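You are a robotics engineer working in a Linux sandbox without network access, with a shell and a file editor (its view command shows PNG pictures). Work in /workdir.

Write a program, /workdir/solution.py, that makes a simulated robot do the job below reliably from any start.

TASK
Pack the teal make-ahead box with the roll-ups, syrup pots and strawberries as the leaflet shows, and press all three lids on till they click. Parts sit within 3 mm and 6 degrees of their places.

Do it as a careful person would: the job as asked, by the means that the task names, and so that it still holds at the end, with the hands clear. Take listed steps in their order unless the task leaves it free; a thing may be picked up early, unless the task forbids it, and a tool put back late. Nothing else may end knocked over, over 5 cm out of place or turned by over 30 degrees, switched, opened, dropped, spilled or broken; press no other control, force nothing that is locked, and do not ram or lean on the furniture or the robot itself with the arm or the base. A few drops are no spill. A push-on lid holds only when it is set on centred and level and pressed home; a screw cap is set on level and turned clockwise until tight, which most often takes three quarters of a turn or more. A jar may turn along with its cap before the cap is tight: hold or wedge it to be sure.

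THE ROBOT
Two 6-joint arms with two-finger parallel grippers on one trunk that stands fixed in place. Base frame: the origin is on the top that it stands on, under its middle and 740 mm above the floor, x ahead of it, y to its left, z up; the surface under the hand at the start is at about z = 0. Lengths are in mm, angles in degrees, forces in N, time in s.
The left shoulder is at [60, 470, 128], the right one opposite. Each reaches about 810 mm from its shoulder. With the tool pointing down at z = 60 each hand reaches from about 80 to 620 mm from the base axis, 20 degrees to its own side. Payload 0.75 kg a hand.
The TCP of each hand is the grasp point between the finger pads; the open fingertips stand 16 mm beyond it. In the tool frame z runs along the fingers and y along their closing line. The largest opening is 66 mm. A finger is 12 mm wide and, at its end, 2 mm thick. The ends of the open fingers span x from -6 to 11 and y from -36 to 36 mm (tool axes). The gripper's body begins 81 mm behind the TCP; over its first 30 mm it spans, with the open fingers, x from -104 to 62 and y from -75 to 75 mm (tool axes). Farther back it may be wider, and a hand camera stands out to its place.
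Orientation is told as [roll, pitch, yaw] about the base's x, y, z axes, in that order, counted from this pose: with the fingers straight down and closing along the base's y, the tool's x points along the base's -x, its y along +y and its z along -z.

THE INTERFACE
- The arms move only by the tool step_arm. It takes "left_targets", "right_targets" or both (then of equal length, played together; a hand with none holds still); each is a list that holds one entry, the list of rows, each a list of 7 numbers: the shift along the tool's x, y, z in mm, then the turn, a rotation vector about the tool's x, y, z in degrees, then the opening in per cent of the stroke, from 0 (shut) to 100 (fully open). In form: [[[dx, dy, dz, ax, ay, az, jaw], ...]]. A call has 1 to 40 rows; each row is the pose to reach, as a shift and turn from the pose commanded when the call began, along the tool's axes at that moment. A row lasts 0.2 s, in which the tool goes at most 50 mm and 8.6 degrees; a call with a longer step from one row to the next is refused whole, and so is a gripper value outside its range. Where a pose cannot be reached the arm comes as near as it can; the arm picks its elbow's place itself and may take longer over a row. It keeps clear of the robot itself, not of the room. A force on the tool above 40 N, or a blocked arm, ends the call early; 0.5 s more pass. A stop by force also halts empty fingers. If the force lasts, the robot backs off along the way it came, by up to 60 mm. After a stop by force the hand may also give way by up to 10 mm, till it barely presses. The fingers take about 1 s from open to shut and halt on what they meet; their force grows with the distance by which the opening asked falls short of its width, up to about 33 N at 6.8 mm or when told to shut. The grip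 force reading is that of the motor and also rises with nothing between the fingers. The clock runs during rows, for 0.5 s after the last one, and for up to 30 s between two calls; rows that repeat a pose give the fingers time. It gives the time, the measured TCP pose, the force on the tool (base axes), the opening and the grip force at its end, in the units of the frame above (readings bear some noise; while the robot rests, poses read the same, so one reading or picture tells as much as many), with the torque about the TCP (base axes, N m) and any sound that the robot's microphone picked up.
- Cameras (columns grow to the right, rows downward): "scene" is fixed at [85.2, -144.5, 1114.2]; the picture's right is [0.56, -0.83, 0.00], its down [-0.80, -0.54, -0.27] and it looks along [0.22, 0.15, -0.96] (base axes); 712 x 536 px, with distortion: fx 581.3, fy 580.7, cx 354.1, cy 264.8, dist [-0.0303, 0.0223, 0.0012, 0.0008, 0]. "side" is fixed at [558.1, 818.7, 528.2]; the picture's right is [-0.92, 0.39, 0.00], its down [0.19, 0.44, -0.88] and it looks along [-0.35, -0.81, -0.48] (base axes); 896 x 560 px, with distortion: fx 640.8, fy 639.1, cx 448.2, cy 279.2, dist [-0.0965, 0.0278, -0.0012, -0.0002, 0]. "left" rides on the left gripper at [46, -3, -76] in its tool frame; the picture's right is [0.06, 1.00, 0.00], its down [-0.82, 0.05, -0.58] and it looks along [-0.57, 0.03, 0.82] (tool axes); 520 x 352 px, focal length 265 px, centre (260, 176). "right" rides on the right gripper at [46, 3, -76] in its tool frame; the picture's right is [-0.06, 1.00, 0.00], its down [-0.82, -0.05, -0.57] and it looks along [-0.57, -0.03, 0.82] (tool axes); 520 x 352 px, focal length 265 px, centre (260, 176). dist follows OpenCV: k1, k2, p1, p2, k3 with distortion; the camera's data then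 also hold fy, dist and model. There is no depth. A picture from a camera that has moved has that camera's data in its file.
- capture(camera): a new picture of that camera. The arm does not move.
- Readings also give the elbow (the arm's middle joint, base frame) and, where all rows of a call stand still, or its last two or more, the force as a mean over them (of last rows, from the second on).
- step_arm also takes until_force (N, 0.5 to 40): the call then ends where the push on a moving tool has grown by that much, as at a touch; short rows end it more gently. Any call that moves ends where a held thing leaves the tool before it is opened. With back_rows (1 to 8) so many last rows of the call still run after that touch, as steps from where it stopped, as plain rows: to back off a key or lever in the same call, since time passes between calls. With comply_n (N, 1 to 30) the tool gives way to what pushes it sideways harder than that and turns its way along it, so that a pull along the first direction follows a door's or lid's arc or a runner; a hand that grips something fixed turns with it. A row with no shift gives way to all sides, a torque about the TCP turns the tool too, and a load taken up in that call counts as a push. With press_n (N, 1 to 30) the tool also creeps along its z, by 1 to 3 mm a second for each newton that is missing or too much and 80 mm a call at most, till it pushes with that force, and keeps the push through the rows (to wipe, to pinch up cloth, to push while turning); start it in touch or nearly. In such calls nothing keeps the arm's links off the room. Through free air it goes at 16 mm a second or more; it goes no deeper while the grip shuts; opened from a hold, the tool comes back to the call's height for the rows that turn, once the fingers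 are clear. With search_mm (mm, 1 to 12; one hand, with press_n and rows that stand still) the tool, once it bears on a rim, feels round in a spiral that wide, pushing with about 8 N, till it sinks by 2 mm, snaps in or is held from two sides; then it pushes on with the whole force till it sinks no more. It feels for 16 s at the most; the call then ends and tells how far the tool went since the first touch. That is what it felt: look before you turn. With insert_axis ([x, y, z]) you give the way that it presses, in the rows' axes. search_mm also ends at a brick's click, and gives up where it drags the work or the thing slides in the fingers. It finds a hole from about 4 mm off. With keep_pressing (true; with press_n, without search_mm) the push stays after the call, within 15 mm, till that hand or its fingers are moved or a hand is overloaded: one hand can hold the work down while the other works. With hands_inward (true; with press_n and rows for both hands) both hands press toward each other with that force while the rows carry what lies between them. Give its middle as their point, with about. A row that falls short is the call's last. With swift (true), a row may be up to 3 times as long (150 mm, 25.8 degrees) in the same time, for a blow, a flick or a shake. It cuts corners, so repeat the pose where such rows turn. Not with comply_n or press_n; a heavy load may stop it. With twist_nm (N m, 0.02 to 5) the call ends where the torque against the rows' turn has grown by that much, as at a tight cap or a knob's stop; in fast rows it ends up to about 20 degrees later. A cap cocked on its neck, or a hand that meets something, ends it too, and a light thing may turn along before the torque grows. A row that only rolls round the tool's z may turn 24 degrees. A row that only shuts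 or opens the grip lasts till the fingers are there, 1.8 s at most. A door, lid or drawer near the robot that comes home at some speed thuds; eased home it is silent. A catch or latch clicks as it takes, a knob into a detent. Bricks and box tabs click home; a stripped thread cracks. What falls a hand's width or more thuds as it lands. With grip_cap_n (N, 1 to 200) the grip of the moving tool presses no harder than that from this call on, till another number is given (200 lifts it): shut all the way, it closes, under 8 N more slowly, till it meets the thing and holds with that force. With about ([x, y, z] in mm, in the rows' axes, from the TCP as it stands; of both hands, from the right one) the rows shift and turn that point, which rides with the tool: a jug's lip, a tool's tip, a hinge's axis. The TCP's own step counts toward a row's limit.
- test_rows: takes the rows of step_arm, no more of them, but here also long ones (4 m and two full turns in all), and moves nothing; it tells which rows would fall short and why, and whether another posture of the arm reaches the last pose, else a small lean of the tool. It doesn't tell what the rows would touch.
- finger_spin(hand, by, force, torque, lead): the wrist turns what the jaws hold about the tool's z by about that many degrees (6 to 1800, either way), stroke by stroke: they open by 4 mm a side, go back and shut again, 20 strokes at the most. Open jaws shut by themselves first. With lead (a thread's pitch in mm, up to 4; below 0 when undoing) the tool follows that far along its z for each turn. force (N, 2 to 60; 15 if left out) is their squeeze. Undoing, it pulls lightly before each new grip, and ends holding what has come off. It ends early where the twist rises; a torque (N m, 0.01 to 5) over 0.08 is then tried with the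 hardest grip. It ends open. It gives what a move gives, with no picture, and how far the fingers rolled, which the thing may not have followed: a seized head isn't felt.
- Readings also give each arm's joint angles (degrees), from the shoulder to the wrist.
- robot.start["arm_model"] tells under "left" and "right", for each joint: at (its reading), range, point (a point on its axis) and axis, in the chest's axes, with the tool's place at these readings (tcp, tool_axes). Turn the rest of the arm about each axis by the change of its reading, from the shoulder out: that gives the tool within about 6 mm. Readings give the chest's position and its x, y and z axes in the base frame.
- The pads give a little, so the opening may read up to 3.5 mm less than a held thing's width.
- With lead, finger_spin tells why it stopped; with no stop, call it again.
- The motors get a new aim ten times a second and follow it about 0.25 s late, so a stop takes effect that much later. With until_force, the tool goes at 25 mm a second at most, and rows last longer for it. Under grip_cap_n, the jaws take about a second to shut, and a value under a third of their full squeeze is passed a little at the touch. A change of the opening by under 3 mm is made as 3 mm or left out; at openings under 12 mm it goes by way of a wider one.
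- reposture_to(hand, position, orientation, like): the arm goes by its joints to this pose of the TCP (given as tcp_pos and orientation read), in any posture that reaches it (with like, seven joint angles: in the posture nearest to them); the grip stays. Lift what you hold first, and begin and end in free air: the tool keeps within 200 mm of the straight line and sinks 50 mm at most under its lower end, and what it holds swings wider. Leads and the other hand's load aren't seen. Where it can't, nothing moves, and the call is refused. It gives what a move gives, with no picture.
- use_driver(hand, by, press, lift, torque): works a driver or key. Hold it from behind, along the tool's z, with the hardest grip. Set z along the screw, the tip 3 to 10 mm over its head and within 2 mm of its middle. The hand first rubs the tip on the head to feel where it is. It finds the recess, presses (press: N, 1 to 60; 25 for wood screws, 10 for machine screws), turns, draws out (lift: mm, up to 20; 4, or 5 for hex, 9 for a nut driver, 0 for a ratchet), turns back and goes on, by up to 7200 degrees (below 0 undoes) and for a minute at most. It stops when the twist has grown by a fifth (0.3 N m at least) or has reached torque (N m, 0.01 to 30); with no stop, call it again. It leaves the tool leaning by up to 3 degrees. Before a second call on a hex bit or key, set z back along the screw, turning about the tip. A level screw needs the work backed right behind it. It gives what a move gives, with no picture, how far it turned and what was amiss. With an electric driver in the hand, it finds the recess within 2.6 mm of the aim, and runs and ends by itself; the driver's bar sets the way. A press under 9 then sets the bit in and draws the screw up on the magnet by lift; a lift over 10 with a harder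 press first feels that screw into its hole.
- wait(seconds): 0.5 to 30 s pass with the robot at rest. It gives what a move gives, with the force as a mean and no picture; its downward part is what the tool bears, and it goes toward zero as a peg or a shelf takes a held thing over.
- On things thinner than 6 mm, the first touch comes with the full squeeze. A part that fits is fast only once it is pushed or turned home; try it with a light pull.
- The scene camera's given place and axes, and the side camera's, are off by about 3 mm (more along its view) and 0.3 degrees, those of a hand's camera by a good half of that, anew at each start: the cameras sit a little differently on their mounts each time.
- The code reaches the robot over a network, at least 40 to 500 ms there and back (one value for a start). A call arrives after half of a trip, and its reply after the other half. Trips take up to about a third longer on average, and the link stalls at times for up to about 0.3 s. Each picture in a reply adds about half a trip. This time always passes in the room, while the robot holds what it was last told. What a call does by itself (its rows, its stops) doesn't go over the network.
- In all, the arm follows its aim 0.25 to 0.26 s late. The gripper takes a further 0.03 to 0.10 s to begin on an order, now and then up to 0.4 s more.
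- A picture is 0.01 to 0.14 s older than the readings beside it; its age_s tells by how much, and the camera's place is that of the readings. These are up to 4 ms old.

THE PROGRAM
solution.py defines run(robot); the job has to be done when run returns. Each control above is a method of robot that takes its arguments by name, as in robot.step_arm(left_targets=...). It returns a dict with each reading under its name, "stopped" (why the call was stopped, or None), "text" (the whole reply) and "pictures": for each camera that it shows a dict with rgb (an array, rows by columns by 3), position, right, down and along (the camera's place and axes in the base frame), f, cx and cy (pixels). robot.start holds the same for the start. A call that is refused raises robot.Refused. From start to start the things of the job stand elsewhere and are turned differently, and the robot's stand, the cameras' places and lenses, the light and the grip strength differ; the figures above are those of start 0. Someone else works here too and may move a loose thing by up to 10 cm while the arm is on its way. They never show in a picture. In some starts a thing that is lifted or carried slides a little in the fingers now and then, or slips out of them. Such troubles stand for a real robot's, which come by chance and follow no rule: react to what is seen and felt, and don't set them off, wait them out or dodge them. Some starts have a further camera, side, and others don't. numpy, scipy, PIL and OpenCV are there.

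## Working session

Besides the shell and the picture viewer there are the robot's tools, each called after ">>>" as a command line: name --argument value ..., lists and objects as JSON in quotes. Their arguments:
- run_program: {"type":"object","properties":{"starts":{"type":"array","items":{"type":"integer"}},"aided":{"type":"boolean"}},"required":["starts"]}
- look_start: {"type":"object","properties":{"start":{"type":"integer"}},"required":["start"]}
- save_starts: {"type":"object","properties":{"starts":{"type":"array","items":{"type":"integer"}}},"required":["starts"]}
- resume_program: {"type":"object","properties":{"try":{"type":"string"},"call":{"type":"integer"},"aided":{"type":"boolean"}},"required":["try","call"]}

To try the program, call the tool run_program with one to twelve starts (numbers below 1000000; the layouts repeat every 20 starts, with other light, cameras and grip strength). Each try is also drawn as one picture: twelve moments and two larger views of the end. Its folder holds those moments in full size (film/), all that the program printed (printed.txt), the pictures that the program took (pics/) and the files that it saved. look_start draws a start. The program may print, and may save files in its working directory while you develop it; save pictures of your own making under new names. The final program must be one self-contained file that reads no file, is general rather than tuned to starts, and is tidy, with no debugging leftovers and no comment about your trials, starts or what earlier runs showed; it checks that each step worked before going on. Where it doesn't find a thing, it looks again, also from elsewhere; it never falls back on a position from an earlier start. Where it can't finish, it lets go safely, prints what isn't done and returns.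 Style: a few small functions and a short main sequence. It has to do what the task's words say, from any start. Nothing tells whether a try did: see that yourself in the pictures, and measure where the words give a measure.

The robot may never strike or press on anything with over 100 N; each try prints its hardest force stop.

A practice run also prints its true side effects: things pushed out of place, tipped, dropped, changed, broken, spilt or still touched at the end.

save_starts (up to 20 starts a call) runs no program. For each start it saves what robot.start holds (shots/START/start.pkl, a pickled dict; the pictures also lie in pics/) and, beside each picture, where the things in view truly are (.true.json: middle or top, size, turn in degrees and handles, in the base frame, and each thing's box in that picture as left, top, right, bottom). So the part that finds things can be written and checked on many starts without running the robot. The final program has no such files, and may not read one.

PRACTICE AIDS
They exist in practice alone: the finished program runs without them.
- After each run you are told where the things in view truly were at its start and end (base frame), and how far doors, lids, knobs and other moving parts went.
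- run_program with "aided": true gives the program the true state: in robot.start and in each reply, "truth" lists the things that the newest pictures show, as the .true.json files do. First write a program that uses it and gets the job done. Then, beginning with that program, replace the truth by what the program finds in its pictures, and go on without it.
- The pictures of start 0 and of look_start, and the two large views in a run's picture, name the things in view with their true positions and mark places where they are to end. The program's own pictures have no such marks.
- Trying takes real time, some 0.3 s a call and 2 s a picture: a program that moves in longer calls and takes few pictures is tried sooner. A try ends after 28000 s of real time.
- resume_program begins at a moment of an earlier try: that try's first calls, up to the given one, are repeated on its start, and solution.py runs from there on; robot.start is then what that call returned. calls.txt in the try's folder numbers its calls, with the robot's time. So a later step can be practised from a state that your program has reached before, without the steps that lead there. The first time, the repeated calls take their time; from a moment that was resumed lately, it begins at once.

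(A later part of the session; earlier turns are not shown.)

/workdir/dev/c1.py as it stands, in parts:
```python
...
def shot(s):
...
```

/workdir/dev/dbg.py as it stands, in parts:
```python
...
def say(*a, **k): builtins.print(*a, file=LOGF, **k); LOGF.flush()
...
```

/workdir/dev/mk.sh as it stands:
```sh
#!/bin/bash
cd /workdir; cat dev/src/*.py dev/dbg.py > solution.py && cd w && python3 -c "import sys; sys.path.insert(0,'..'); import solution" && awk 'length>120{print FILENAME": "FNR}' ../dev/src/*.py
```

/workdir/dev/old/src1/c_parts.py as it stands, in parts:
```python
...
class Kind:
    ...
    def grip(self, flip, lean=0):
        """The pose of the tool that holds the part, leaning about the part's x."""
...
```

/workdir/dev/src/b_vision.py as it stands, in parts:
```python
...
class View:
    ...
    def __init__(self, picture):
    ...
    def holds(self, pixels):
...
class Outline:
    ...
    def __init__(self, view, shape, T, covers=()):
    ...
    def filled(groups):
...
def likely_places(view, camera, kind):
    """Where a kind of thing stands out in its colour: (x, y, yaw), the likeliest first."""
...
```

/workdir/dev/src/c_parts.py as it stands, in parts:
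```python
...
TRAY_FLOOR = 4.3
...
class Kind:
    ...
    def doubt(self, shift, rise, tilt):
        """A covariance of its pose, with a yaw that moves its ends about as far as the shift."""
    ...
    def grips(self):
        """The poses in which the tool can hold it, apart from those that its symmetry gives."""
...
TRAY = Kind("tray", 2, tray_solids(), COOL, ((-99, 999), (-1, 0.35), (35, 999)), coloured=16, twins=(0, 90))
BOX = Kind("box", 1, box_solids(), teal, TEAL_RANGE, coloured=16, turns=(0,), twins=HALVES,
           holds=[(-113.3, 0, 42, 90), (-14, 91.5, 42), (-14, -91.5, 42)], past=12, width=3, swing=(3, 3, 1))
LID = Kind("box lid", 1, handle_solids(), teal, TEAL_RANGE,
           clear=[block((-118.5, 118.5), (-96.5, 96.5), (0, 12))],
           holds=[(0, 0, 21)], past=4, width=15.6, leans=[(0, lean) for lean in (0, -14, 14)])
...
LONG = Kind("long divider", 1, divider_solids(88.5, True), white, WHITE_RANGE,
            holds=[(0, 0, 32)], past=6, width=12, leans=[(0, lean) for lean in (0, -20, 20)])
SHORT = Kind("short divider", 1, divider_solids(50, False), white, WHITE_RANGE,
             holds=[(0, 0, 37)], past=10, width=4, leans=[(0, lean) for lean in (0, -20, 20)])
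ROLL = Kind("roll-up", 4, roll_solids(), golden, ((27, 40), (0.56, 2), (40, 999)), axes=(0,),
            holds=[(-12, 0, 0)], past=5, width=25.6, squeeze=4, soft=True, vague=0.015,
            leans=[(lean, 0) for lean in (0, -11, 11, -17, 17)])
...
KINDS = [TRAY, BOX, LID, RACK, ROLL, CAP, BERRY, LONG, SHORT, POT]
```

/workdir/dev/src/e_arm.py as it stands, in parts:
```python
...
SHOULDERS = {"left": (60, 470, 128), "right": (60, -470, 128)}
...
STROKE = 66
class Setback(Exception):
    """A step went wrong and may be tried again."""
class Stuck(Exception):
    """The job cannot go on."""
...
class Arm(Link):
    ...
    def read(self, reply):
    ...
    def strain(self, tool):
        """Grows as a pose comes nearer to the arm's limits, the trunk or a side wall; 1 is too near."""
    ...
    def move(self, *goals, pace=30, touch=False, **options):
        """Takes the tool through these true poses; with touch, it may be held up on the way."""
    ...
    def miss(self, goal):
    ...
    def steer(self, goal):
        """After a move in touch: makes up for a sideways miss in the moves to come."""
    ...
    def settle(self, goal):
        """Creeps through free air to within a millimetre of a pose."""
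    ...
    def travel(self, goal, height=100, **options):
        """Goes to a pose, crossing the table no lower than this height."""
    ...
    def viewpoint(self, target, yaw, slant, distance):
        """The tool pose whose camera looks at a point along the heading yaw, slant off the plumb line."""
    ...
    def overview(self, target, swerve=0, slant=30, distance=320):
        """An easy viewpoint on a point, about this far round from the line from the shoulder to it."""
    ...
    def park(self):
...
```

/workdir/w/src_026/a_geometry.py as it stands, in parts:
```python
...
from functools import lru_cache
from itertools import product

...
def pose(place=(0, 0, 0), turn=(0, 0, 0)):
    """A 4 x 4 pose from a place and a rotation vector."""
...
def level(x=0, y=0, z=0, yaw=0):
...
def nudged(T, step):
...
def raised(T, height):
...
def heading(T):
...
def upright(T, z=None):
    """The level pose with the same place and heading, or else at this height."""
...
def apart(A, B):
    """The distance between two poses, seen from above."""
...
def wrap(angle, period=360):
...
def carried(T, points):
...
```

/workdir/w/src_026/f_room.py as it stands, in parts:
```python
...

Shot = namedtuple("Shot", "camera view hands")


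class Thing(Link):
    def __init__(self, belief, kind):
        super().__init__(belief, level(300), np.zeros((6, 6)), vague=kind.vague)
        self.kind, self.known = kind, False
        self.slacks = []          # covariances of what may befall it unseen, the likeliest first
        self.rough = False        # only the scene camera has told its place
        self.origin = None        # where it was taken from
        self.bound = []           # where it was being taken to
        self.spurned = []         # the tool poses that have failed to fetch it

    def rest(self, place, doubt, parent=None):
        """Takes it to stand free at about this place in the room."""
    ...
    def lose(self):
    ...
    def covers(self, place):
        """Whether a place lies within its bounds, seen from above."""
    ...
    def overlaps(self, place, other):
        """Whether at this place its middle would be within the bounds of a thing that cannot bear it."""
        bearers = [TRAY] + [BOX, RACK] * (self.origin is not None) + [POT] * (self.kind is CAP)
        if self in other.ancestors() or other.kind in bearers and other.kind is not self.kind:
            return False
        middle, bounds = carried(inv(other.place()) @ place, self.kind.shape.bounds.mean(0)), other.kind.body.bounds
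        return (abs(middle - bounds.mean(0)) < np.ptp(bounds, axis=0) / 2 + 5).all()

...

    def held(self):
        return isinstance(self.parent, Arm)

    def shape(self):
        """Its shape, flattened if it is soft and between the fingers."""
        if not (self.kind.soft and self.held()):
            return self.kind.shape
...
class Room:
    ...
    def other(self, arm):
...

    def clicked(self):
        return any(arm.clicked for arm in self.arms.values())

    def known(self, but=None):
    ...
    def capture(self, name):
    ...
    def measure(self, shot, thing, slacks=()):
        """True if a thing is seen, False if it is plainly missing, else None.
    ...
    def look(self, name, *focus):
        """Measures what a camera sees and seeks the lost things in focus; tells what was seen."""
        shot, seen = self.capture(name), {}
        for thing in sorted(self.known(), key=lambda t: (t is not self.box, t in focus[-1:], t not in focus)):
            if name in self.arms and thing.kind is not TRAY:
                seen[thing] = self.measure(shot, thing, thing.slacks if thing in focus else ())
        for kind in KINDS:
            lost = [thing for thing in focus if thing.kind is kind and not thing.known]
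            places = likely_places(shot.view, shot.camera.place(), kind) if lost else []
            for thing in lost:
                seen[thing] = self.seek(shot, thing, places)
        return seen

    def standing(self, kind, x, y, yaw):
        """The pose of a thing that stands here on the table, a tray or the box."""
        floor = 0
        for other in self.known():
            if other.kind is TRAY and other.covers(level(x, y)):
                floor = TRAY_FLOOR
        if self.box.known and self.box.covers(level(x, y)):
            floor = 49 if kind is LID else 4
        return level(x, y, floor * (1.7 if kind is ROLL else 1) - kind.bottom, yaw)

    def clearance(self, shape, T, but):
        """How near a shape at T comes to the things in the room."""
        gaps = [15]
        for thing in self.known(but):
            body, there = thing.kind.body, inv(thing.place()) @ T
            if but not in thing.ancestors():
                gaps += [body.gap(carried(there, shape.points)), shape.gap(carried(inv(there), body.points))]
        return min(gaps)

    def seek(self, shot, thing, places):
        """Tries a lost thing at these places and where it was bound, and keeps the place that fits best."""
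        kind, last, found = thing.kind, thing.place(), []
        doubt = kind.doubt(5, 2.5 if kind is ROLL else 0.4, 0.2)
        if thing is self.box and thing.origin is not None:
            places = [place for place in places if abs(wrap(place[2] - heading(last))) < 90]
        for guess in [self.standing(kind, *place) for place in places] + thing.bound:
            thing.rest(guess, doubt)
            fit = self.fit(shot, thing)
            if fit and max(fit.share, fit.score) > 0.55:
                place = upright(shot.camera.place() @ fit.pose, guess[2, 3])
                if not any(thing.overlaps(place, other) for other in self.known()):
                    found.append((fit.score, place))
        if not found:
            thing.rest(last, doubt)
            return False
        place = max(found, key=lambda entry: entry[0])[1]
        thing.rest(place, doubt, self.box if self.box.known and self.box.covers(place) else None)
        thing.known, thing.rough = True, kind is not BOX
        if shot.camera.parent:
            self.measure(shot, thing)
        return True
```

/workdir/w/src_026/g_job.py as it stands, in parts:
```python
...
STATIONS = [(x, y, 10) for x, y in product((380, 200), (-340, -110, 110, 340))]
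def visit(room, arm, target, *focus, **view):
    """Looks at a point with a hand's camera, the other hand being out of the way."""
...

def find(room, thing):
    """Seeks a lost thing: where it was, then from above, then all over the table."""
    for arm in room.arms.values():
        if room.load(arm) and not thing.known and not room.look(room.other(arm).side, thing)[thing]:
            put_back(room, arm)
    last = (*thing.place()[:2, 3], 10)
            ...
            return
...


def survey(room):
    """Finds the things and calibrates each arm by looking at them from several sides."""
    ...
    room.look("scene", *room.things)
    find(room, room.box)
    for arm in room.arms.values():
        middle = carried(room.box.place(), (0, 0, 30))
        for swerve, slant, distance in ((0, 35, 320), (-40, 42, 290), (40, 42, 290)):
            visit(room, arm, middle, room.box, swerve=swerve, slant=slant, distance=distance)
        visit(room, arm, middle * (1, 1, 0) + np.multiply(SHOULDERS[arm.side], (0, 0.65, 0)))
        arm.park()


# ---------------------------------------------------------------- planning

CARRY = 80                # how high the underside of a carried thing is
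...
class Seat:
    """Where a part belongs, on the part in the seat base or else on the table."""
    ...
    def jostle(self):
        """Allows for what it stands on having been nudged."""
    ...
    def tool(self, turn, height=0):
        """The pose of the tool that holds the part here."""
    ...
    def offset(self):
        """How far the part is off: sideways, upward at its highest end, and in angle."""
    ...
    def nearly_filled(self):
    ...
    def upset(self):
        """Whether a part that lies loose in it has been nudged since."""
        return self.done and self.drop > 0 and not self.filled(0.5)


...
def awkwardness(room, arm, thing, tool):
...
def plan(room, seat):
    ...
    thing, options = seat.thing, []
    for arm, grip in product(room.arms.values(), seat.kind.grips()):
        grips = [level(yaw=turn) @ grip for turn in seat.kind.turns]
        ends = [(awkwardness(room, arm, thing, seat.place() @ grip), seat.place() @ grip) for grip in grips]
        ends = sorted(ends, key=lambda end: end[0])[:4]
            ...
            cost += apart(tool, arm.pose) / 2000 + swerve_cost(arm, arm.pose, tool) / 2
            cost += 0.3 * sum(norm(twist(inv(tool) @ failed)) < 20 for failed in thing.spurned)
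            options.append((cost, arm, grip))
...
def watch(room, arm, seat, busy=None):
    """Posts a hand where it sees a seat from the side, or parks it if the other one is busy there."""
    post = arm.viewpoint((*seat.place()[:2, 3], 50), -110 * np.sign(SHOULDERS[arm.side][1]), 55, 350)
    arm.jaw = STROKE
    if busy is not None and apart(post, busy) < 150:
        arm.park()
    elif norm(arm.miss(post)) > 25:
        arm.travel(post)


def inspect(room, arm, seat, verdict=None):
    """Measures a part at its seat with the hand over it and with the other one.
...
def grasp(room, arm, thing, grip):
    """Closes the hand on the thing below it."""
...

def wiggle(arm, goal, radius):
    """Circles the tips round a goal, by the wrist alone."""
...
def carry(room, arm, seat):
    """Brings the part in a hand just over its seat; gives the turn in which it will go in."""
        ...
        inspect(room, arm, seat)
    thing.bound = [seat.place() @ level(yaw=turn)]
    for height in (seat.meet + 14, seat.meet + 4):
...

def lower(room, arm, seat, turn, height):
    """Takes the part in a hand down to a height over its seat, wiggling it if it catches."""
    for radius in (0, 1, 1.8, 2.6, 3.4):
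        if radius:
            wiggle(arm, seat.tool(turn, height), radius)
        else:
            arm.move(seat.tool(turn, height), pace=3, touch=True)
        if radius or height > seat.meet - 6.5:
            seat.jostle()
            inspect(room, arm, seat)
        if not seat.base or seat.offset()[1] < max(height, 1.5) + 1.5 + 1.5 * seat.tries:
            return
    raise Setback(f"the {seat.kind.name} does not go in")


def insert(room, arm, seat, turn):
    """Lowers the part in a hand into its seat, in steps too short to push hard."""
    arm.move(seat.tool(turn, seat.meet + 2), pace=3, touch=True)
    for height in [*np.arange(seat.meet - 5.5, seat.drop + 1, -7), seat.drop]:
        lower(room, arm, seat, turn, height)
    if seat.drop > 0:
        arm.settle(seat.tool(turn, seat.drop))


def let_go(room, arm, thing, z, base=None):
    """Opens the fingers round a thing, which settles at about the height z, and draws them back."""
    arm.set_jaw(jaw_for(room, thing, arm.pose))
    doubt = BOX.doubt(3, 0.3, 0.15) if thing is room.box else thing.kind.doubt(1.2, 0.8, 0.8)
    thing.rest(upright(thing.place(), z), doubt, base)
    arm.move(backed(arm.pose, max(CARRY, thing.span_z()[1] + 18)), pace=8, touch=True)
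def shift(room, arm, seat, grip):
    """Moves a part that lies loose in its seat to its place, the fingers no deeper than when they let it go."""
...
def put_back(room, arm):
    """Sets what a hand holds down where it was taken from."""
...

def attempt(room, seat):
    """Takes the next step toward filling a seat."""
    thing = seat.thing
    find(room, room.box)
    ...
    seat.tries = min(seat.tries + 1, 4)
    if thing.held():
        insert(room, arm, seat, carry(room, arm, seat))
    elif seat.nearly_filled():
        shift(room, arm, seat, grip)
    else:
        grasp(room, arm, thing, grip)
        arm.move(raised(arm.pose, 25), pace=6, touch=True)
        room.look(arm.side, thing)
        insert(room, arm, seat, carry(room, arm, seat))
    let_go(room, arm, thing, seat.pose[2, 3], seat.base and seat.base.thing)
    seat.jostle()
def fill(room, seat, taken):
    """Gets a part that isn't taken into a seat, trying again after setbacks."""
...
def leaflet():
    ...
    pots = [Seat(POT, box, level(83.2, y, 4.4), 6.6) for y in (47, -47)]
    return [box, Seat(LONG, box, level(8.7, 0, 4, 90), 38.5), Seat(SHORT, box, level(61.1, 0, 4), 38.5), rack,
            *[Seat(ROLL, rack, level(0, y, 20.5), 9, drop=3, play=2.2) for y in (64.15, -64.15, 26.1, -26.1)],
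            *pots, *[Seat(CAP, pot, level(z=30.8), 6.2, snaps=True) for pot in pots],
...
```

```bash
cd /workdir && cat dev/dbg.py dev/ed.py dev/rebuild.py dev/scene.py dev/recall.py; ls; ls runs 2>/dev/null | tail -30
```

```text
# ================================================================ development only
import os, pickle, time, builtins, traceback
np.set_printoptions(precision=2, suppress=True, linewidth=200)
NAMES = {'make-ahead box': BOX, 'long divider': LONG, 'short divider': SHORT, 'roll-up rack': RACK, 'french toast roll-up': ROLL,
         'syrup pot': POT, 'syrup pot lid': CAP, 'garnish strawberry': BERRY, 'make-ahead box lid': LID}
DBG = dict(n=0, log=[], fits=[], truth=None, room=None, calls=0, reply=None)
LOGF = open(os.environ.get('TRACE', 'trace.txt'), 'w')
def say(*a, **k): builtins.print(*a, file=LOGF, **k); LOGF.flush()
def print(*a): builtins.print(*a); say('\nPRINT', *a)
def truth_of(r):
    t = r.get('truth')
    return None if t is None else (t['things'] if isinstance(t, dict) else t)
def true_pose(t):
    k = NAMES[t['name']]
    return level(t['centre'][0], t['centre'][1], t['centre'][2] - (k.top + k.bottom) / 2, t['yaw'])
def show(T): return '(%.1f %.1f %.1f | %.1f tilt %.1f)' % (*T[:3, 3], heading(T), np.degrees(np.arccos(min(1, abs(T[2, 2])))))
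def packed(r):
    r = dict(r); r['pictures'] = {n: {**p, 'rgb': cv2.imencode('.png', p['rgb'][:, :, ::-1])[1]} for n, p in r.get('pictures', {}).items()}
    return r
class Spy:
    def __init__(s, r): s.r = r; s.Refused = r.Refused; s.start = r.start; DBG['log'].append(dict(kind='start', r=packed(r.start)))
    def step_arm(s, **k):
        DBG['calls'] += 1; DBG['reply'] = r = s.r.step_arm(**k); DBG['log'].append(dict(kind='step', k=k, r=packed(r))); return r
    def capture(s, camera):
        DBG['calls'] += 1; r = s.r.capture(camera=camera); DBG['truth'] = truth_of(r); q = packed(r); DBG['pic'] = q['pictures'][camera]
        DBG['log'].append(dict(kind='capture', camera=camera, r=q)); return r
_send = Arm.send
def send(self, aims, **o):
    try: _send(self, aims, **o)
    finally:
        r = DBG['reply']; s = self.side
        extra = [l for l in r['text'].split('\n') if l and not l.startswith(('left_', 'right_', 'chest', 'clock', 'stops so far', 'left joints', 'right joints'))]
        say(f"\n  #{DBG['calls']} t={r['clock']:.0f} {s[0]} {show(self.pose)} o{self.opening} F{r[s + '_contact_force']} g{r[s + '_grasp_force']}", o or '', r['stopped'] or '', extra or '', end='')
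        DBG['log'].append(dict(kind='move', side=s, r={k: v for k, v in r.items() if k not in ('pictures', 'truth')}, aim=self.aim, way=self.way.copy(), pose=self.pose))
Arm.send = send
_move = Arm.move
def move(self, *goals, **o):
    _move(self, *goals, **o); say(' miss', self.miss(goals[-1]).round(1), end=''); DBG['log'][-1]['goal'] = goals[-1]; DBG['log'][-1]['opt'] = o
Arm.move = move
_measure = Room.measure
_fit = Room.fit
def fit(self, *a):
    f = _fit(self, *a); DBG.setdefault('each', []).append(f); return f
Room.fit = fit
def measure(self, shot, thing, slacks=()):
    DBG['each'] = []; before = thing.place(); ok = _measure(self, shot, thing, slacks)
    each = ' '.join('-' if f is None else '%.2f/%.2f/%.0f' % (f.share, f.score, f.surprise) for f in DBG['each'])
    if ok is not None or slacks or DBG['each'][0]: DBG['fits'].append((thing, ok, twist(inv(before) @ thing.place()), each if slacks or not ok else ''))
    return ok
Room.measure = measure
_look = Room.look
def look(self, name, *a, **k):
    DBG['fits'] = []; t0 = time.process_time(); lost = [t for t in a if not t.known]; out = _look(self, name, *a, **k); DBG['n'] += 1
    cam = self.cameras[name]; txt = []
    for thing, ok, d, focus in DBG['fits']:
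        s = f"{thing.kind.name}{'' if ok else ' NO' if ok is not None else ' ??'}" + (f' <{focus}>' if focus else '')
        if abs(d).max() > 1.2: s += ' d' + str(d.round(1))
        c = [true_pose(t) for t in DBG['truth'] or [] if NAMES.get(t['name']) is thing.kind]
        if c and ok:
            P = thing.place(); T = min(c, key=lambda T: norm(T[:3, 3] - P[:3, 3])); e = P[:3, 3] - T[:3, 3]
            y = 0 if thing.kind.turns is ROUND else wrap(heading(P) - heading(T), 360 / len(thing.kind.turns))
            if abs(e).max() > 3 or abs(y) > 2.5: s += ' ERR(%.1f %.1f %.1f|%.1f)' % (*e, y)
        if s != thing.kind.name: txt.append(s)
    txt += [f"SOUGHT {t.kind.name} {show(t.place()) if t.known else 'MISSING'}" for t in lost]
    say(f"\nLOOK {DBG['n']} #{DBG['calls']} {name} {time.process_time() - t0:.1f}s:", '; '.join(txt), end='')
    jpg = DBG['pic']['rgb']
    DBG['log'].append(dict(kind='look', n=DBG['n'], name=name, png=jpg, pic={k: v for k, v in DBG['pic'].items() if k != 'rgb'}, cam=cam.place(), truth=DBG['truth'],
                           things=[(t.kind.name, t.place(), t.parent.side if isinstance(t.parent, Arm) else None, {f[0]: f[1] for f in DBG['fits']}.get(t)) for t in self.known()],
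                           arms={s: (a.place(), a.opening, a.angles, a.errors, self.cameras[s].pose) for s, a in self.arms.items()}))
    return out
Room.look = look
def _wrap(name):
    f = globals()[name]
    def g(*a, **k):
        say(f"\n-- {name}", *[x.kind.name for x in a if isinstance(x, (Seat, Thing))], *[x.side for x in a if isinstance(x, Arm)], end='')
        return f(*a, **k)
    globals()[name] = g
for _n in ('fill', 'approach', 'grasp', 'shift', 'carry', 'insert', 'let_go', 'press', 'recover'): _wrap(_n)
_filled = Seat.filled
def filled(self, margin=0):
    ok = _filled(self, margin)
    if margin and ok: return ok
    say(f"\nCHECK {self.kind.name} {ok} offset {self.offset()} tries {self.tries} rel {twist(inv(self.place()) @ self.thing.place()).round(1)}", end='')
    B = [true_pose(t) for t in DBG['truth'] or [] if t['name'] == 'make-ahead box']
    c = [t for t in DBG['truth'] or [] if NAMES.get(t['name']) is self.kind]
    if B and c and self.base and self.tries:
        t = min(c, key=lambda t: norm(t['centre'] - self.thing.place()[:3, 3])); say(' TRUE in box', show(inv(B[0]) @ true_pose(t)), t['tilt'], end='')
    return ok
Seat.filled = filled
_run = run
def run(robot):
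    try: _run(Spy(robot))
    except Exception: print(traceback.format_exc())
    finally: pickle.dump(DBG['log'], open(os.environ.get('LOG', 'log.pkl'), 'wb'))
def sub(f,a,b,n=1):
    import glob
    p=glob.glob('/workdir/dev/src/'+f+'*')[0] if not f.endswith('dbg.py') else '/workdir/dev/dbg.py'
    s=open(p).read(); assert s.count(a)>=1,(f,a[:80]); assert n==0 or s.count(a)==1,('many',f,a[:80]); open(p,'w').write(s.replace(a,b))
def cut(f,a,b,new):
    """replace from the text a up to (not including) the text b"""
    import glob
    p=glob.glob('/workdir/dev/src/'+f+'*')[0]; s=open(p).read(); i=s.index(a); j=s.index(b,i) if b else len(s); open(p,'w').write(s[:i]+new+s[j:])
import sys; _b=sys.argv[1:]; sys.argv=['x']; exec(open('/workdir/dev/scene.py').read().split("if __name__=='__main__'")[0]); args=_b
def rebuild(log,l):
    fake=Fake(log); room=Room(fake); room.belief.doubt*=0.002
    for s,arm in room.arms.items():
        P,o,ang,err,mount=l['arms'][s]; arm.errors=err; arm.opening=o; arm.take_reading(joint_frames(s,ang)[-1]); room.cameras[s].pose=mount
    if l['name']=='scene': room.cameras['scene'].pose=l['cam']
    for n,T,side,ok in l['things']:
        t=next(t for t in room.things if t.kind.name==n and not t.known)
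        t.rest(T,t.kind.doubt(1,.5,.3),room.arms[side] if side else None); t.known=True; t.ok=ok
    fake.capture=lambda camera: {'pictures':{camera:picture(l)}}
    return room
def runs(pats):
    seen=set()
    for pat in pats:
        for f in sorted(glob.glob(f'/workdir/runs/{pat}*/log.pkl')):
            run=f.split('/')[-2]; st=run.split('start')[1]
            if st not in seen: seen.add(st); yield run
def truths(l,kind): return [u for u in l['truth'] or [] if NAMES.get(u['name']) is kind]
"""scene.py RUNPREFIX... : offline search in the first scene picture"""
import sys; a=sys.argv[1:]; sys.argv=['x']; exec(open('/workdir/dev/lv.py').read().split("if __name__")[0])
NAMES = {'make-ahead box': BOX, 'long divider': LONG, 'short divider': SHORT, 'roll-up rack': RACK, 'french toast roll-up': ROLL,
         'syrup pot': POT, 'syrup pot lid': CAP, 'garnish strawberry': BERRY, 'make-ahead box lid': LID}
def unpack(r): return {**r,'pictures':{n:{**p,'rgb':cv2.imdecode(p['rgb'],1)[:,:,::-1].copy()} for n,p in r['pictures'].items()}}
class Fake:
    def __init__(s,log): s.start=unpack(log[0]['r']); s.cap=next(l['r'] for l in log if l['kind']=='capture' and l['camera']=='scene')
    def capture(s,camera): return unpack(s.cap)
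def scene_room(run):
    log=loadlog(run); fake=Fake(log); room=Room(fake)
    l=next(l for l in log if l['kind']=='look')
    for s,arm in room.arms.items(): arm.take_reading(l['arms'][s][0])
    return room,fake
def report(room,truth):
    out=[]
    for t in room.things:
        if t.kind is TRAY:
            if not t.known: out.append('tray MISSING')
            continue
        if not t.known: out.append(t.kind.name+' MISSING'); continue
        c=[u for u in truth if NAMES.get(u['name']) is t.kind]
        if not c: out.append(t.kind.name+' notruth'); continue
        u=min(c,key=lambda u:norm(u['centre'][:2]-t.place()[:2,3])); e=norm(u['centre'][:2]-t.place()[:2,3])
        y=0 if t.kind.turns is ROUND else wrap(heading(t.place())-u['yaw'],360/len(t.kind.turns))
        if e>13 or abs(y)>15: out.append('%s off %.0f %.0f'%(t.kind.name,e,y))
    return out
if __name__=='__main__':
    seen=set()
    for pat in a:
        for f in sorted(glob.glob(f'/workdir/runs/{pat}*/log.pkl')):
            run=f.split('/')[-2]; st=run.split('start')[1]
            if st in seen: continue
            seen.add(st); room,fake=scene_room(run); room.look('scene',*room.things)
            tr=fake.cap.get('truth'); tr=tr['things'] if isinstance(tr,dict) else tr
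            print(run,report(room,tr or []),flush=True)
"""recall.py build | test : hand-camera search of things taken out of the belief"""
exec(open('/workdir/dev/rebuild.py').read())
import random, time, collections
if args[0]=='build':
    random.seed(0); cases=[]
    for run in runs(args[1:]):
        log=loadlog(run); L=[l for l in log if l['kind']=='look' and l['name']!='scene' and l['n']>9 and not any(t[2]==l['name'] for t in l['things'])]
        small=[log[0],next(l for l in log if l['kind']=='capture' and l['camera']=='scene')]
        for kind in KINDS[1:]:
            good=[]; away=[]
            for l in L:
                v=None; room=None
                for u in truths(l,kind):
                    c=carried(inv(l['cam']),u['centre']); 
                    if c[2]<1: continue
                    px=c[:2]/c[2]*265+(260,176); B=[t[1] for t in l['things'] if t[0]=='box']
                    inbox=kind is not BOX and B and (abs(carried(inv(B[0]),u['centre'])[:2])<(115,93)).all()
                    if 170<norm(c)<400 and abs(px[0]-260)<75 and 25<px[1]<290 and not inbox and u['centre'][2]<35: good.append((l,u))
                if not truths(l,kind): away.append((l,None))
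            for l,u in random.sample(good,min(2,len(good)))+random.sample(away,min(1,len(away))): cases.append((run,small,l,kind.name,u))
    pickle.dump(cases,open('/workdir/w/recall.pkl','wb')); print(collections.Counter((c[3],c[4] is None) for c in cases))
else:
    cases=pickle.load(open('/workdir/w/recall.pkl','rb')); R=collections.defaultdict(collections.Counter); bad=[]; t0=time.time()
    for a in args[1:]:
        if '=' in a: exec(a)
    only=[a for a in args[1:] if '=' not in a]
    for i,(run,small,l,name,u) in enumerate(cases):
        if only and name not in only: continue
        kind=KIND[name]; room=rebuild(small,l); mine=[t for t in room.things if t.kind is kind]
        if u:
            near=[t for t in mine if t.known and norm(t.place()[:2,3]-u['centre'][:2])<25]
            t=near[0] if near else next((t for t in mine if not t.known),None)
        else: t=mine[0]
        if t is None or t.held(): continue
        t.lose(); shot=room.capture(l['name']); room.search(shot,[t]) if hasattr(room,'search') else room.seek(shot,t,likely_places(shot.view,shot.camera.place(),kind))
        def right(u): return norm(t.place()[:2,3]-u['centre'][:2])<8 and (kind.turns is ROUND or abs(wrap(heading(t.place())-u['yaw'],360/len(kind.turns)))<15)
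        r=('ok' if any(map(right,truths(l,kind))) else 'WRONG') if t.known else 'missed' if u else 'none'
        R[name][r]+=1
        if r in('missed','WRONG'): bad.append((i,run,l['n'],name,r,t.place()[:3,3].round().tolist() if t.known else '',u and u['centre']))
    for n,c in R.items(): print(n,dict(c))
    for b in bad: print(b)
    print(time.time()-t0)
dev
pics
runs
shots
solution.py
start0
trace.txt
w
021_start11
021_start13
021_start17
021_start2
022_start11
022_start17
023_start11
023_start13
023_start17
023_start2
024_start11
024_start13
024_start17
024_start3
025_start10
025_start14
025_start15
025_start4
025_start5
025_start6
025_start8
025_start9
026_start14
026_start16
026_start18
026_start19
026_start21
026_start27
026_start32
026_start5
```

```bash
cd /workdir && cat dev/sum.py dev/score.py dev/seg.sh dev/tr.sh dev/p125.py; diff <(cat w/src_026/b_vision.py) dev/src/b_vision.py; diff <(cat w/src_026/e_arm.py) dev/src/e_arm.py
```

```text
"""sum.py RUNPREFIX: short account of each try"""
import sys, glob, re
for d in sorted(glob.glob(f'/workdir/runs/{sys.argv[1]}*')):
    try: L=open(d+'/trace.txt').read().split('\n')
    except Exception: continue
    print('==',d.split('/')[-1], [l for l in L if l.startswith('  #')][-1].split()[:2]); seat=''; call=''; step=''
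    for l in L:
        if l.startswith('-- fill'): seat=l[8:]
        elif l.startswith('-- '): step=l[3:].split()[0]
        if l.startswith('  #'): call=l.split()[0]
        if l.startswith('PRINT') and 'is packed' not in l: print('  ',call,seat,'/',step,':',l[6:130])
        if l.startswith('CHECK') and 'False' in l and 'tries 0' not in l: print('  ',call,l[6:170])
        if 'heard' in l and 'snap' not in l: print('  ',call,seat,l[l.index('heard'):][:60])
        m=re.search(r'F\[([^]]*)\]',l)
        if m and 'press_n' not in l and step!='press':
            F=[float(x) for x in m.group(1).split(',')]
            if sum(f*f for f in F)**.5>14: print('  ',call,seat,'/',step,'F',F)
"""score.py RUNPREFIX: end errors of the parts in the box's frame, from the last truth of an aided run"""
import sys; a=sys.argv[1:]; sys.argv=['x']; exec(open('/workdir/dev/lv.py').read().split("if __name__")[0])
G={'long divider':[(9,0,90)],'short divider':[(61.5,0,0)],'roll-up rack':[(-54,0,0)],'french toast roll-up':[(-54,y,0) for y in (64.15,-64.15,26.1,-26.1)],'syrup pot':[(83.5,47,None),(83.5,-47,None)],
   'syrup pot lid':[(83.5,47,None),(83.5,-47,None)],'garnish strawberry':[(36.8,47,90),(36.8,-47,90)],'make-ahead box lid':[(0,0,0)]}
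for pat in a:
  for f in sorted(glob.glob(f'/workdir/runs/{pat}*/log.pkl')):
    run=f.split('/')[-2]; L=[l for l in looks(run).values() if l['truth'] and any(t['name']=='make-ahead box' for t in l['truth'])]
    if not L: continue
    l=max(L[-6:],key=lambda l:len(l['truth'])); b=[t for t in l['truth'] if t['name']=='make-ahead box'][0]; B=inv(level(*b['centre'],b['yaw'])); s=''
    for n,gs in G.items():
        s+=' '+n.split()[-1][:5]+':'
        for t in l['truth']:
            if t['name']==n:
                p=carried(B,t['centre']); g=min(gs,key=lambda g:norm(p[:2]-g[:2])); e=norm(p[:2]-g[:2]); y=0 if g[2] is None else wrap(t['yaw']-b['yaw']-g[2],180)
                s+=' %.1f'%e+('/%.0f°'%y if abs(y)>3.5 else '')+('!' if e>2.7 or abs(y)>5.5 else '')
    print(run,s)
#!/bin/bash
# seg.sh RUN from to : trace lines between two calls, without the things out of focus
W=2000 /workdir/dev/tr.sh $1 | awk -v a=$2 -v b=$3 '{if(match($0,/#[0-9]+/)) n=substr($0,RSTART+1,RLENGTH-1)+0} n>=a&&n<=b' | python3 -c "
import sys,re
for l in sys.stdin:
    l=l.rstrip()
    if l.startswith('LOOK'):
        h,t=l.split('s:',1); l=h.rsplit(' ',1)[0]+':'+';'.join(p for p in t.split(';') if ('<' in p and ((' NO ' not in p and ' ?? ' not in p) or p.count('/')>2 or p is t.split(';')[-1])) or 'SOUGHT' in p or ' d[' in p)
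    l=re.sub(r\"\{'until_force': 15\}|; the commanded.*|\s+$\",'',l); print(re.sub(r' +',' ',l)[:${W:-220}])"
#!/bin/bash
# tr.sh RUN [pattern] : filtered trace
f=$(ls -d /workdir/runs/$1* | head -1)/trace.txt
sed -E 's/ ERR\([^)]*\)//g' $f | grep -E "${2:-.}" | cut -c1-${W:-240}
exec(open('/workdir/dev/rebuild.py').read())
log=loadlog(args[0]); l=[x for x in log if x['kind']=='look' and x['n']==int(args[1])][0]
room=rebuild(log,l); shot=room.capture(l['name']); kind=KIND[args[2]]
pot=[t for t in room.things if t.kind is kind and not t.known][0]
print([u['centre'] for u in truths(l,kind)])
for p in likely_places(shot.view,shot.camera.place(),kind)[:8]:
    pot.rest(room.standing(kind,*p),kind.doubt(5,.4,.2)); f=room.fit(shot,pot)
    print('  ',np.round(p),(f and '%.2f %.2f len %.0f'%(f.share,f.score,f.length) or '-'))
v=shot.view; wood=in_range(v.image,WOOD_RANGE)>.5; print(wood.mean(),np.median(v.image[wood],axis=0))
tile([np.dstack([v.likeness(kind.colour)*255]*3).astype(np.uint8),np.dstack([(kind.tint(v.image)-3).clip(0,3)*85]*3).astype(np.uint8)],2)
152a153
> GLARE = 0.15              # what a place counts where glare may have washed the colour out
182d182
<     plan[..., 1] *= view.holds(pixels) & (TABLE[..., 0] < 540)
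185c185,186
<     scores = np.array([cv2.filter2D(plan.sum(-1), -1, pattern) * cv2.filter2D(plan[..., 1], -1, pattern.clip(0))
---
>     stand_out, coloured = plan.sum(-1), (plan[..., 1] + GLARE) * (view.holds(pixels) & (TABLE[..., 0] < 540))
>     scores = np.array([cv2.filter2D(stand_out, -1, pattern) * cv2.filter2D(coloured, -1, pattern.clip(0))
189,190c190,191
<     peaks = sorted(map(tuple, peaks), key=lambda cell: -best[cell])[:kind.count + 6]
<     return [(*TABLE[i, j], yaws[scores[:, i, j].argmax()] + twin) for i, j in peaks for twin in kind.twins]
---
>     peaks = sorted(map(tuple, peaks), key=lambda cell: -best[cell])
>     return [(*TABLE[i, j], yaws[scores[:, i, j].argmax()]) for i, j in peaks]
9a10
> SAG = np.array([0, 0.14, 0.13, 0.4, 0.4, 0])    # degrees for each N m
69c70
<         self.friction = np.array([0.08, 0.25, 0.45, 0.18, 0.2, 0.16])
---
>         self.friction = np.array([0.1, 0.25, 0.42, 0.16, 0.22, 0.18])
119,120c120
<         sag = np.array([0, 0.45 - 0.15 * torques[1], -0.3, 0, 0, 0])
<         return sag + self.way * (self.friction + [0, 0.08 * abs(torques[1]), 0, 0, 0, 0])
---
>         return self.way * (self.friction + [0, 0.07 * abs(torques[1]), 0, 0, 0, 0]) - SAG * torques
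127,128c127,128
<             doubt[0, 0] += 0.08 ** 2 + (0.3 * min(travel / 200, 1)) ** 2 + 25 * (abs(miss) > 1.2)
<             gain = doubt @ slopes / (slopes @ doubt @ slopes + 0.13 ** 2)
---
>             doubt[0, 0] += 0.12 ** 2 + (0.12 * min(travel / 200, 1)) ** 2 + 25 * (abs(miss) > 1.2)
>             gain = doubt @ slopes / (slopes @ doubt @ slopes + 0.2 ** 2)
188a189,192
> 
>     def steer(self, goal):
>         """After a move in touch: makes up for a sideways miss in the moves to come."""
>         self.aim = pose(0.7 * np.clip(self.miss(goal), -4, 4) * (1, 1, 0)) @ self.aim
```

```bash
cd /workdir && cat > w/e1.py <<'EOF'
import sys; sys.path.insert(0,'/workdir/dev'); from ed import *
sub('f_','''Shot = namedtuple("Shot", "camera view hands")
''','''Shot = namedtuple("Shot", "camera view hands")
Sighting = namedtuple("Sighting", "score sure place doubt")
''')
sub('f_','''        self.bound = []           # where it was being taken to
''','''        self.hunches = []         # poses at which to try it when it is lost
''')
sub('f_','np.ptp(bounds, axis=0) / 2 + 5).all()','np.ptp(bounds, axis=0) / 2 + 2).all()')
sub('f_','''    def held(self):
        return isinstance(self.parent, Arm)
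''','''    def held(self):
        return isinstance(self.parent, Arm)

    def bears(self):
        return any(link.parent is self for link in self.belief.links)
''')
sub('f_','''    def clicked(self):''','''    def free_arms(self):
        return [arm for arm in self.arms.values() if not self.load(arm)]

    def clicked(self):''')
sub('f_','''        for kind in KINDS:
            lost = [thing for thing in focus if thing.kind is kind and not thing.known]
            places = likely_places(shot.view, shot.camera.place(), kind) if lost else []
            for thing in lost:
                seen[thing] = self.seek(shot, thing, places)
        return seen
''','''        for thing in focus:
            if not thing.known:
                seen[thing] = self.seek(shot, thing)
        return seen
''')
cut('f_','    def standing(self','    def clearance','')
cut('f_','    def seek(self',None,'''    def standing(self, kind, x, y, yaw):
        """The pose of a thing that stands here on the table, a tray or the box."""
        floor = TRAY_FLOOR * any(other.kind is TRAY and other.covers(level(x, y)) for other in self.known())
        if self.box.known and self.box.covers(level(x, y)):
            floor = 49 if kind is LID else 4
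        return level(x, y, floor * (1.7 if kind is ROLL else 1) - kind.bottom, yaw)

    def vacant(self, thing, place):
        return not any(thing.overlaps(place, other) for other in self.known())

    def guesses(self, thing, eye, place):
        """The poses, with their covariances, in which a thing would look from the point eye as it does at this place.

        What has been carried may have fallen on top of what the box holds.
        """
        kind = thing.kind
        options = [(place, kind.doubt(5, 2.5 if kind is ROLL else 0.4, 0.2))]
        taken = any(other.kind is kind and other.covers(place) for other in self.known())
        if thing.origin is not None and self.box.known and self.box.bears() and not taken:
            ray = eye - carried(place, kind.shape.bounds.mean(0))
            heaps = [pose(ray * height / ray[2]) @ place for height in (16, 32, 48)]
            options += [(heap, kind.doubt(5, 5, 8)) for heap in heaps if self.box.covers(heap)]
        return [(guess @ level(yaw=twin), doubt) for (guess, doubt), twin in product(options, kind.twins)
                if self.vacant(thing, guess @ level(yaw=twin))]

    def sight(self, shot, thing, guess, doubt):
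        """How well a lost thing fits near a guess."""
        thing.rest(guess, doubt)
        fit = self.fit(shot, thing)
        if fit is None:
            return Sighting(0, False, guess, doubt)
        place = shot.camera.place() @ fit.pose
        place = place if doubt[3, 3] > 1 else upright(place, guess[2, 3])
        vacant = self.vacant(thing, place)
        return Sighting(fit.score * vacant, vacant and max(fit.share, fit.score) > 0.55, place, doubt)

    def sightings(self, shot, thing):
        """The best fit of a lost thing at each hunch and at each likely place, the best of them first."""
        kind, camera, last = thing.kind, shot.camera.place(), thing.place()
        places = thing.hunches + [self.standing(kind, *place) for place in likely_places(shot.view, camera, kind)]
        groups = filter(None, (self.guesses(thing, camera[:3, 3], place) for place in places))
        found = []
        for group in islice(groups, len(thing.hunches) + max(5, 12 // len(kind.twins))):
            if thing is self.box and thing.origin is not None:
                group = [guess for guess in group if abs(wrap(heading(guess[0]) - heading(last))) <= 90]
            found.append(max((self.sight(shot, thing, *guess) for guess in group), key=lambda s: s.score))
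        thing.rest(last, np.zeros((6, 6)))
        return sorted(found, key=lambda sighting: -sighting.score)

    def seek(self, shot, thing):
        """Takes a lost thing to be where it fits best, if it fits well enough."""
        best = next((sighting for sighting in self.sightings(shot, thing) if sighting.sure), None)
        if best is None:
            return False
        thing.rest(best.place, best.doubt, self.box if self.box.known and self.box.covers(best.place) else None)
        thing.known, thing.rough, thing.hunches = True, thing is not self.box, []
        if shot.camera.parent:
            self.measure(shot, thing)
        return True
''')
sub('a_','from itertools import product','from itertools import islice, product')

cut('g_','def find(room, thing):','def survey','''def whereabouts(room, thing):
    """Points at which to seek a lost thing: its last place, those that the scene camera hints at, the whole table."""
    last = (*thing.place()[:2, 3], 10)
    if thing.place()[2, 3] > -50:
        yield last
    for arm in room.arms.values():
        arm.park()
    hints = [sighting.place for sighting in room.sightings(room.capture("scene"), thing)[:3]]
    thing.hunches = thing.hunches[:1] + hints
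    yield from (hint[:3, 3] for hint in hints)
    yield from sorted(STATIONS, key=lambda station: norm(np.subtract(station, last)))


def find(room, thing):
    """Seeks a thing with the free hands, if it is lost."""
    for arm in room.arms.values():
        load = room.load(arm)
        if load and not thing.known and not room.look(room.other(arm).side, thing)[thing] and load.kind is LID:
            put_back(room, arm)
    targets = whereabouts(room, thing)
    while not thing.known:
        target = next(targets, None)
        if target is None:
            raise Stuck(f"the {thing.kind.name} is nowhere to be seen")
        visit(room, min(room.free_arms(), key=lambda arm: arm.strain(arm.overview(target))), target, thing)


''')
sub('f_','super().__init__(belief, level(300), np.zeros','super().__init__(belief, level(300, 0, -100), np.zeros')
sub('g_','''        visit(room, arm, middle * (1, 1, 0) + np.multiply(SHOULDERS[arm.side], (0, 0.65, 0)))
        arm.park()
''','''        visit(room, arm, middle * (1, 1, 0) + np.multiply(SHOULDERS[arm.side], (0, 0.65, 0)))
        arm.park()
    for thing in room.things:
        if thing.kind is not TRAY:
            find(room, thing)
''')
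sub('g_','''        """Whether a part that lies loose in it has been nudged since."""
''','''        """Whether the empty box has been moved well away, or a part that lies loose in its seat has been nudged."""
        if not self.base:
            return self.done and not self.thing.bears() and not self.filled(15)
''')
sub('g_','product(room.arms.values(), seat.kind.grips())','product(room.free_arms(), seat.kind.grips())')
sub('g_','''            cost += 0.3 * sum(''','''            cost += 0.2 * norm(grip[:2, 2]) + 0.3 * sum(''')
sub('g_','''    """Posts a hand where it sees a seat from the side, or parks it if the other one is busy there."""
    post = arm.viewpoint((*seat.place()[:2, 3], 50), -110 * np.sign(SHOULDERS[arm.side][1]), 55, 350)
    arm.jaw = STROKE
    if busy is not None and apart(post, busy) < 150:
        arm.park()
    elif norm(arm.miss(post)) > 25:
        arm.travel(post)
''','''    """Posts a hand where it sees a seat from the side; parks it if it holds something or would be in the way."""
    post = arm.viewpoint((*seat.place()[:2, 3], 50), -110 * np.sign(SHOULDERS[arm.side][1]), 55, 350)
    if room.load(arm) or busy is not None and apart(post, busy) < 150:
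        arm.park()
    elif norm(arm.miss(post)) > 25:
        arm.jaw = STROKE
        arm.travel(post)
''')
sub('g_','thing.bound = [seat.place() @ level(yaw=turn)]','thing.hunches = [seat.place() @ level(yaw=turn)]')
cut('g_','def lower(','def let_go','''def lower(room, arm, seat, turn, height):
    """Takes the part in a hand down to a height over its seat, wiggling it if it catches."""
    for radius in (0, 1, 1.8, 2.6, 3.4):
        goal = seat.tool(turn, height)
        if radius:
            wiggle(arm, goal, radius)
        else:
            arm.move(goal, pace=3, touch=True)
        arm.steer(goal)
        if radius or seat.meet - 6.5 < height < seat.meet:
            seat.jostle()
            inspect(room, arm, seat)
        if not seat.base or seat.offset()[1] < max(height, 1.5) + 1.5 + 1.5 * seat.tries:
            return
    raise Setback(f"the {seat.kind.name} does not go in")


def insert(room, arm, seat):
    """Takes the part in a hand to its seat and lowers it in, in steps too short to push hard."""
    turn = carry(room, arm, seat)
    for height in [seat.meet + 2, *np.arange(seat.meet - 5.5, seat.drop + 1, -7), seat.drop]:
        lower(room, arm, seat, turn, height)
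        if seat.drop < height < seat.meet - 7 and seat.offset()[0] > seat.play + 0.5 + 0.5 * seat.tries:
            raise Setback(f"the {seat.kind.name} goes in beside its slot")
    if seat.drop > 0:
        arm.settle(seat.tool(turn, seat.drop))


''')
sub('g_','''    find(room, room.box)
    find(room, thing)
    arm = thing.parent
''','''    find(room, thing)
    arm = thing.parent
''')
sub('g_','''    if thing.held():
        insert(room, arm, seat, carry(room, arm, seat))
    elif seat.nearly_filled():
        shift(room, arm, seat, grip)
    else:
        grasp(room, arm, thing, grip)
        arm.move(raised(arm.pose, 25), pace=6, touch=True)
        room.look(arm.side, thing)
        insert(room, arm, seat, carry(room, arm, seat))
''','''    if seat.nearly_filled() and not thing.held():
        shift(room, arm, seat, grip)
    else:
        if not thing.held():
            pick_up(room, arm, thing, grip)
        insert(room, arm, seat)
''')
sub('g_','''def wiggle(''','''def pick_up(room, arm, thing, grip):
    grasp(room, arm, thing, grip)
    arm.move(raised(arm.pose, 25), pace=6, touch=True)
    room.look(arm.side, thing)


def wiggle(''')
sub('g_','''        try:
            attempt(room, seat)
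''','''        try:
            find(room, room.box)
            if seat.base and seat.base.upset():
                fill(room, seat.base, taken)
            attempt(room, seat)
''')
sub('g_','''Seat(LONG, box, level(8.7, 0, 4, 90), 38.5), Seat(SHORT, box, level(61.1, 0, 4), 38.5), rack,
''','''Seat(LONG, box, level(8.7, 0, 4, 90), 38.5, play=2),
            Seat(SHORT, box, level(61.1, 0, 4), 38.5, play=2), rack,
''')
EOF
python3 w/e1.py && dev/mk.sh; cat dev/lv.py | head -30
```

```text
../dev/src/g_job.py: 162
"""lv.py RUN n,n,n cols scale [raw] [crop=x,y,w,h]  : overlays of logged looks (turned upright)"""
import sys, pickle, glob
import numpy as np, cv2
np.set_printoptions(precision=2, suppress=True, linewidth=220)
for f in sorted(glob.glob('/workdir/dev/src/*.py')): exec(compile(open(f).read(), f, 'exec'))
KIND = {k.name: k for k in list(globals().values()) if isinstance(k, Kind)}
def loadlog(run): return pickle.load(open(glob.glob(f'/workdir/runs/{run}*/log.pkl')[0], 'rb'))
def looks(run): return {l['n']: l for l in loadlog(run) if l['kind'] == 'look'}
def picture(l): return {**l['pic'], 'rgb': cv2.imdecode(l['png'], 1)[:, :, ::-1].copy()}
def tile(ims, cols, out='/workdir/w/s.png'):
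    ims = list(ims); h = max(i.shape[0] for i in ims); w = max(i.shape[1] for i in ims)
    ims = [np.pad(i, ((0, h - i.shape[0]), (0, w - i.shape[1]), (0, 0))) for i in ims]
    while len(ims) % cols: ims.append(np.zeros_like(ims[0]))
    cv2.imwrite(out, np.vstack([np.hstack(ims[i:i + cols]) for i in range(0, len(ims), cols)]))
def coversof(l):
    back = inv(l['cam']); c = [(KIND[n].shape, back @ T, .7) for n, T, *_ in l['things']]
    return c + [(Shape(both_fingers(FINGER, a[1]) + HAND, 3), back @ a[0], 1.) for a in l['arms'].values()]
def overlay(l, scale=1.5, raw=False, gamma=.8, crop=None):
    v = View(picture(l)); src = picture(l)['rgb'] if l['name'] != 'scene' else v.image
    im = cv2.resize((255 * np.clip(src / 255, 0, 1) ** gamma).astype(np.uint8)[:, :, ::-1], None, fx=scale, fy=scale, interpolation=cv2.INTER_CUBIC)
    if not raw:
        cov = coversof(l); oks = [t[3] for t in l['things']] + ['f', 'f']
        for k, (sh, T, _) in enumerate(cov):
            o = Outline(v, sh, T, cov[:k] + cov[k + 1:]); col = {True: (0, 255, 0), False: (0, 0, 255), None: (255, 128, 0), 'f': (255, 0, 255)}[oks[k] if oks[k] in (None, 'f') else bool(oks[k])]
            for p in o.pixels: cv2.circle(im, tuple(np.round(((p + .5) * scale - .5) * 4).astype(int)), 3, col, -1, shift=2)
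    if l['name'] != 'scene': im = im[::-1, ::-1].copy()
    if crop: x, y, w, h = (int(c * scale) for c in crop); im = im[y:y + h, x:x + w].copy()
    cv2.putText(im, f"{l['n']} {l['name']}", (5, 20), 0, .7, (0, 255, 255), 2)
    return im
if __name__ == '__main__':
```

```bash
cd /workdir && cat > w/e2.py <<'EOF'
import sys; sys.path.insert(0,'/workdir/dev'); from ed import *
sub('g_','''        if radius or seat.meet - 6.5 < height < seat.meet:
''','''        if height > seat.meet:
            return
        if radius or height > seat.meet - 6.5:
''')
sub('g_','''        if seat.drop < height < seat.meet - 7 and seat.offset()[0] > seat.play + 0.5 + 0.5 * seat.tries:
''','''        if seat.drop < 0 and height < seat.meet and seat.offset()[0] > seat.play + 0.5 + 0.5 * seat.tries:
''')
sub('g_','''        ends = [(awkwardness(room, arm, thing, seat.place() @ grip), seat.place() @ grip) for grip in grips]''','''        ends = [(awkwardness(room, arm, thing, seat.place() @ grip), seat.place() @ grip) for grip in grips]''')
sub('dbg.py','''_filled = Seat.filled''','''_lower = lower
def lower(room, arm, seat, turn, height):
    _lower(room, arm, seat, turn, height); say(' OFF', seat.offset().round(1), end='')
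_filled = Seat.filled''')
EOF
python3 w/e2.py; sed -n 162p dev/src/g_job.py
python3 - <<'EOF'
import re
p='/workdir/dev/recall.py'; s=open(p).read()
s=s.replace("room.search(shot,[t]) if hasattr(room,'search') else room.seek(shot,t,likely_places(shot.view,shot.camera.place(),kind))","room.seek(shot,t)")
s=s.replace("[:2])<8 and","[:2])<20 and")
s=s.replace("        t.lose(); shot","        if kind is BOX and any(o.known and o is not t and o.kind is not TRAY and t.covers(o.place()) for o in room.things): continue\n        t.origin=t.place() if i%2 and kind is not BOX else None\n        t.lose(); shot")
open(p,'w').write(s)
EOF
(time python3 dev/scene.py 026 025 024 023) > w/scene.txt 2>&1 &
(time python3 dev/recall.py test) > w/recall.txt 2>&1; wait; cat w/scene.txt w/recall.txt
```

```text
            cost += 0.2 * norm(grip[:2, 2]) + 0.3 * sum(norm(twist(inv(tool) @ failed)) < 20 for failed in thing.spurned)
026_start14 ['syrup pot MISSING']
026_start16 []
026_start18 ['strawberry off 92 -111', 'syrup pot MISSING', 'syrup pot MISSING']
026_start19 ['box off 15 1', 'roll-up off 14 1', 'roll-up off 15 0', 'roll-up off 18 1', 'roll-up off 16 -0', 'syrup pot off 15 0', 'syrup pot off 14 0']
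026_start21 ['syrup pot MISSING', 'syrup pot MISSING']
026_start27 ['syrup pot MISSING']
026_start32 ['syrup pot MISSING', 'syrup pot MISSING']
026_start5 []
025_start10 []
025_start15 []
025_start4 ['box off 17 -0', 'box lid off 20 -0', 'rack off 15 0', 'roll-up off 15 -0', 'roll-up off 16 0', 'roll-up off 16 0', 'roll-up off 16 -0', 'pot lid off 20 0', 'pot lid off 16 0', 'strawberry off 16 4', 'strawberry off 16 4', 'long divider off 17 -0', 'short divider off 18 0', 'syrup pot off 15 0', 'syrup pot off 14 0']
025_start6 []
025_start8 ['roll-up off 15 0', 'roll-up off 13 1', 'roll-up off 14 1', 'syrup pot MISSING']
025_start9 []
024_start11 []
024_start13 []
024_start17 []
024_start3 []
023_start2 []

real	5m40.853s
user	6m1.440s
sys	0m2.178s
box lid {'ok': 30}
rack {'ok': 21}
roll-up {'ok': 37, 'missed': 1}
pot lid {'ok': 37}
strawberry {'ok': 32, 'WRONG': 6}
long divider {'ok': 14, 'WRONG': 5, 'missed': 1}
short divider {'ok': 34, 'missed': 1, 'WRONG': 1}
syrup pot {'ok': 35}
(41, '026_start18', 24, 'short divider', 'missed', '', [243.0, -125.0, 27.0])
(51, '026_start19', 45, 'strawberry', 'WRONG', [261.0, 196.0, 6.0], [253.0, 185.0, 21.0])
(53, '026_start19', 22, 'long divider', 'WRONG', [294.0, -242.0, 4.0], [283.0, -260.0, 27.0])
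(71, '026_start21', 26, 'short divider', 'WRONG', [245.0, -205.0, 4.0], [243.0, -225.0, 27.0])
(85, '026_start27', 22, 'long divider', 'WRONG', [278.0, -203.0, 4.0], [283.0, -160.0, 27.0])
(108, '026_start5', 52, 'roll-up', 'missed', '', [486.0, 255.0, 22.0])
(112, '026_start5', 45, 'strawberry', 'WRONG', [250.0, 194.0, 6.0], [253.0, 185.0, 21.0])
(113, '026_start5', 151, 'strawberry', 'WRONG', [246.0, 261.0, 6.0], [253.0, 260.0, 21.0])
(161, '025_start4', 45, 'strawberry', 'WRONG', [259.0, 198.0, 6.0], [253.0, 185.0, 21.0])
(178, '025_start6', 22, 'long divider', 'WRONG', [101.0, -247.0, 0.0], [112.0, -264.0, 23.0])
(209, '025_start9', 22, 'long divider', 'WRONG', [281.0, -139.0, 4.0], [283.0, -160.0, 27.0])
(241, '024_start13', 45, 'strawberry', 'WRONG', [253.0, 192.0, 6.0], [253.0, 185.0, 21.0])
(256, '024_start17', 45, 'strawberry', 'WRONG', [256.0, 195.0, 6.0], [253.0, 185.0, 21.0])
(258, '024_start17', 22, 'long divider', 'missed', '', [205.0, -293.0, 23.0])
(275, '024_start3', 22, 'long divider', 'WRONG', [286.0, -295.0, 4.0], [283.0, -260.0, 27.0])
218.76206278800964

real	3m39.830s
user	3m35.962s
sys	0m0.441s
```

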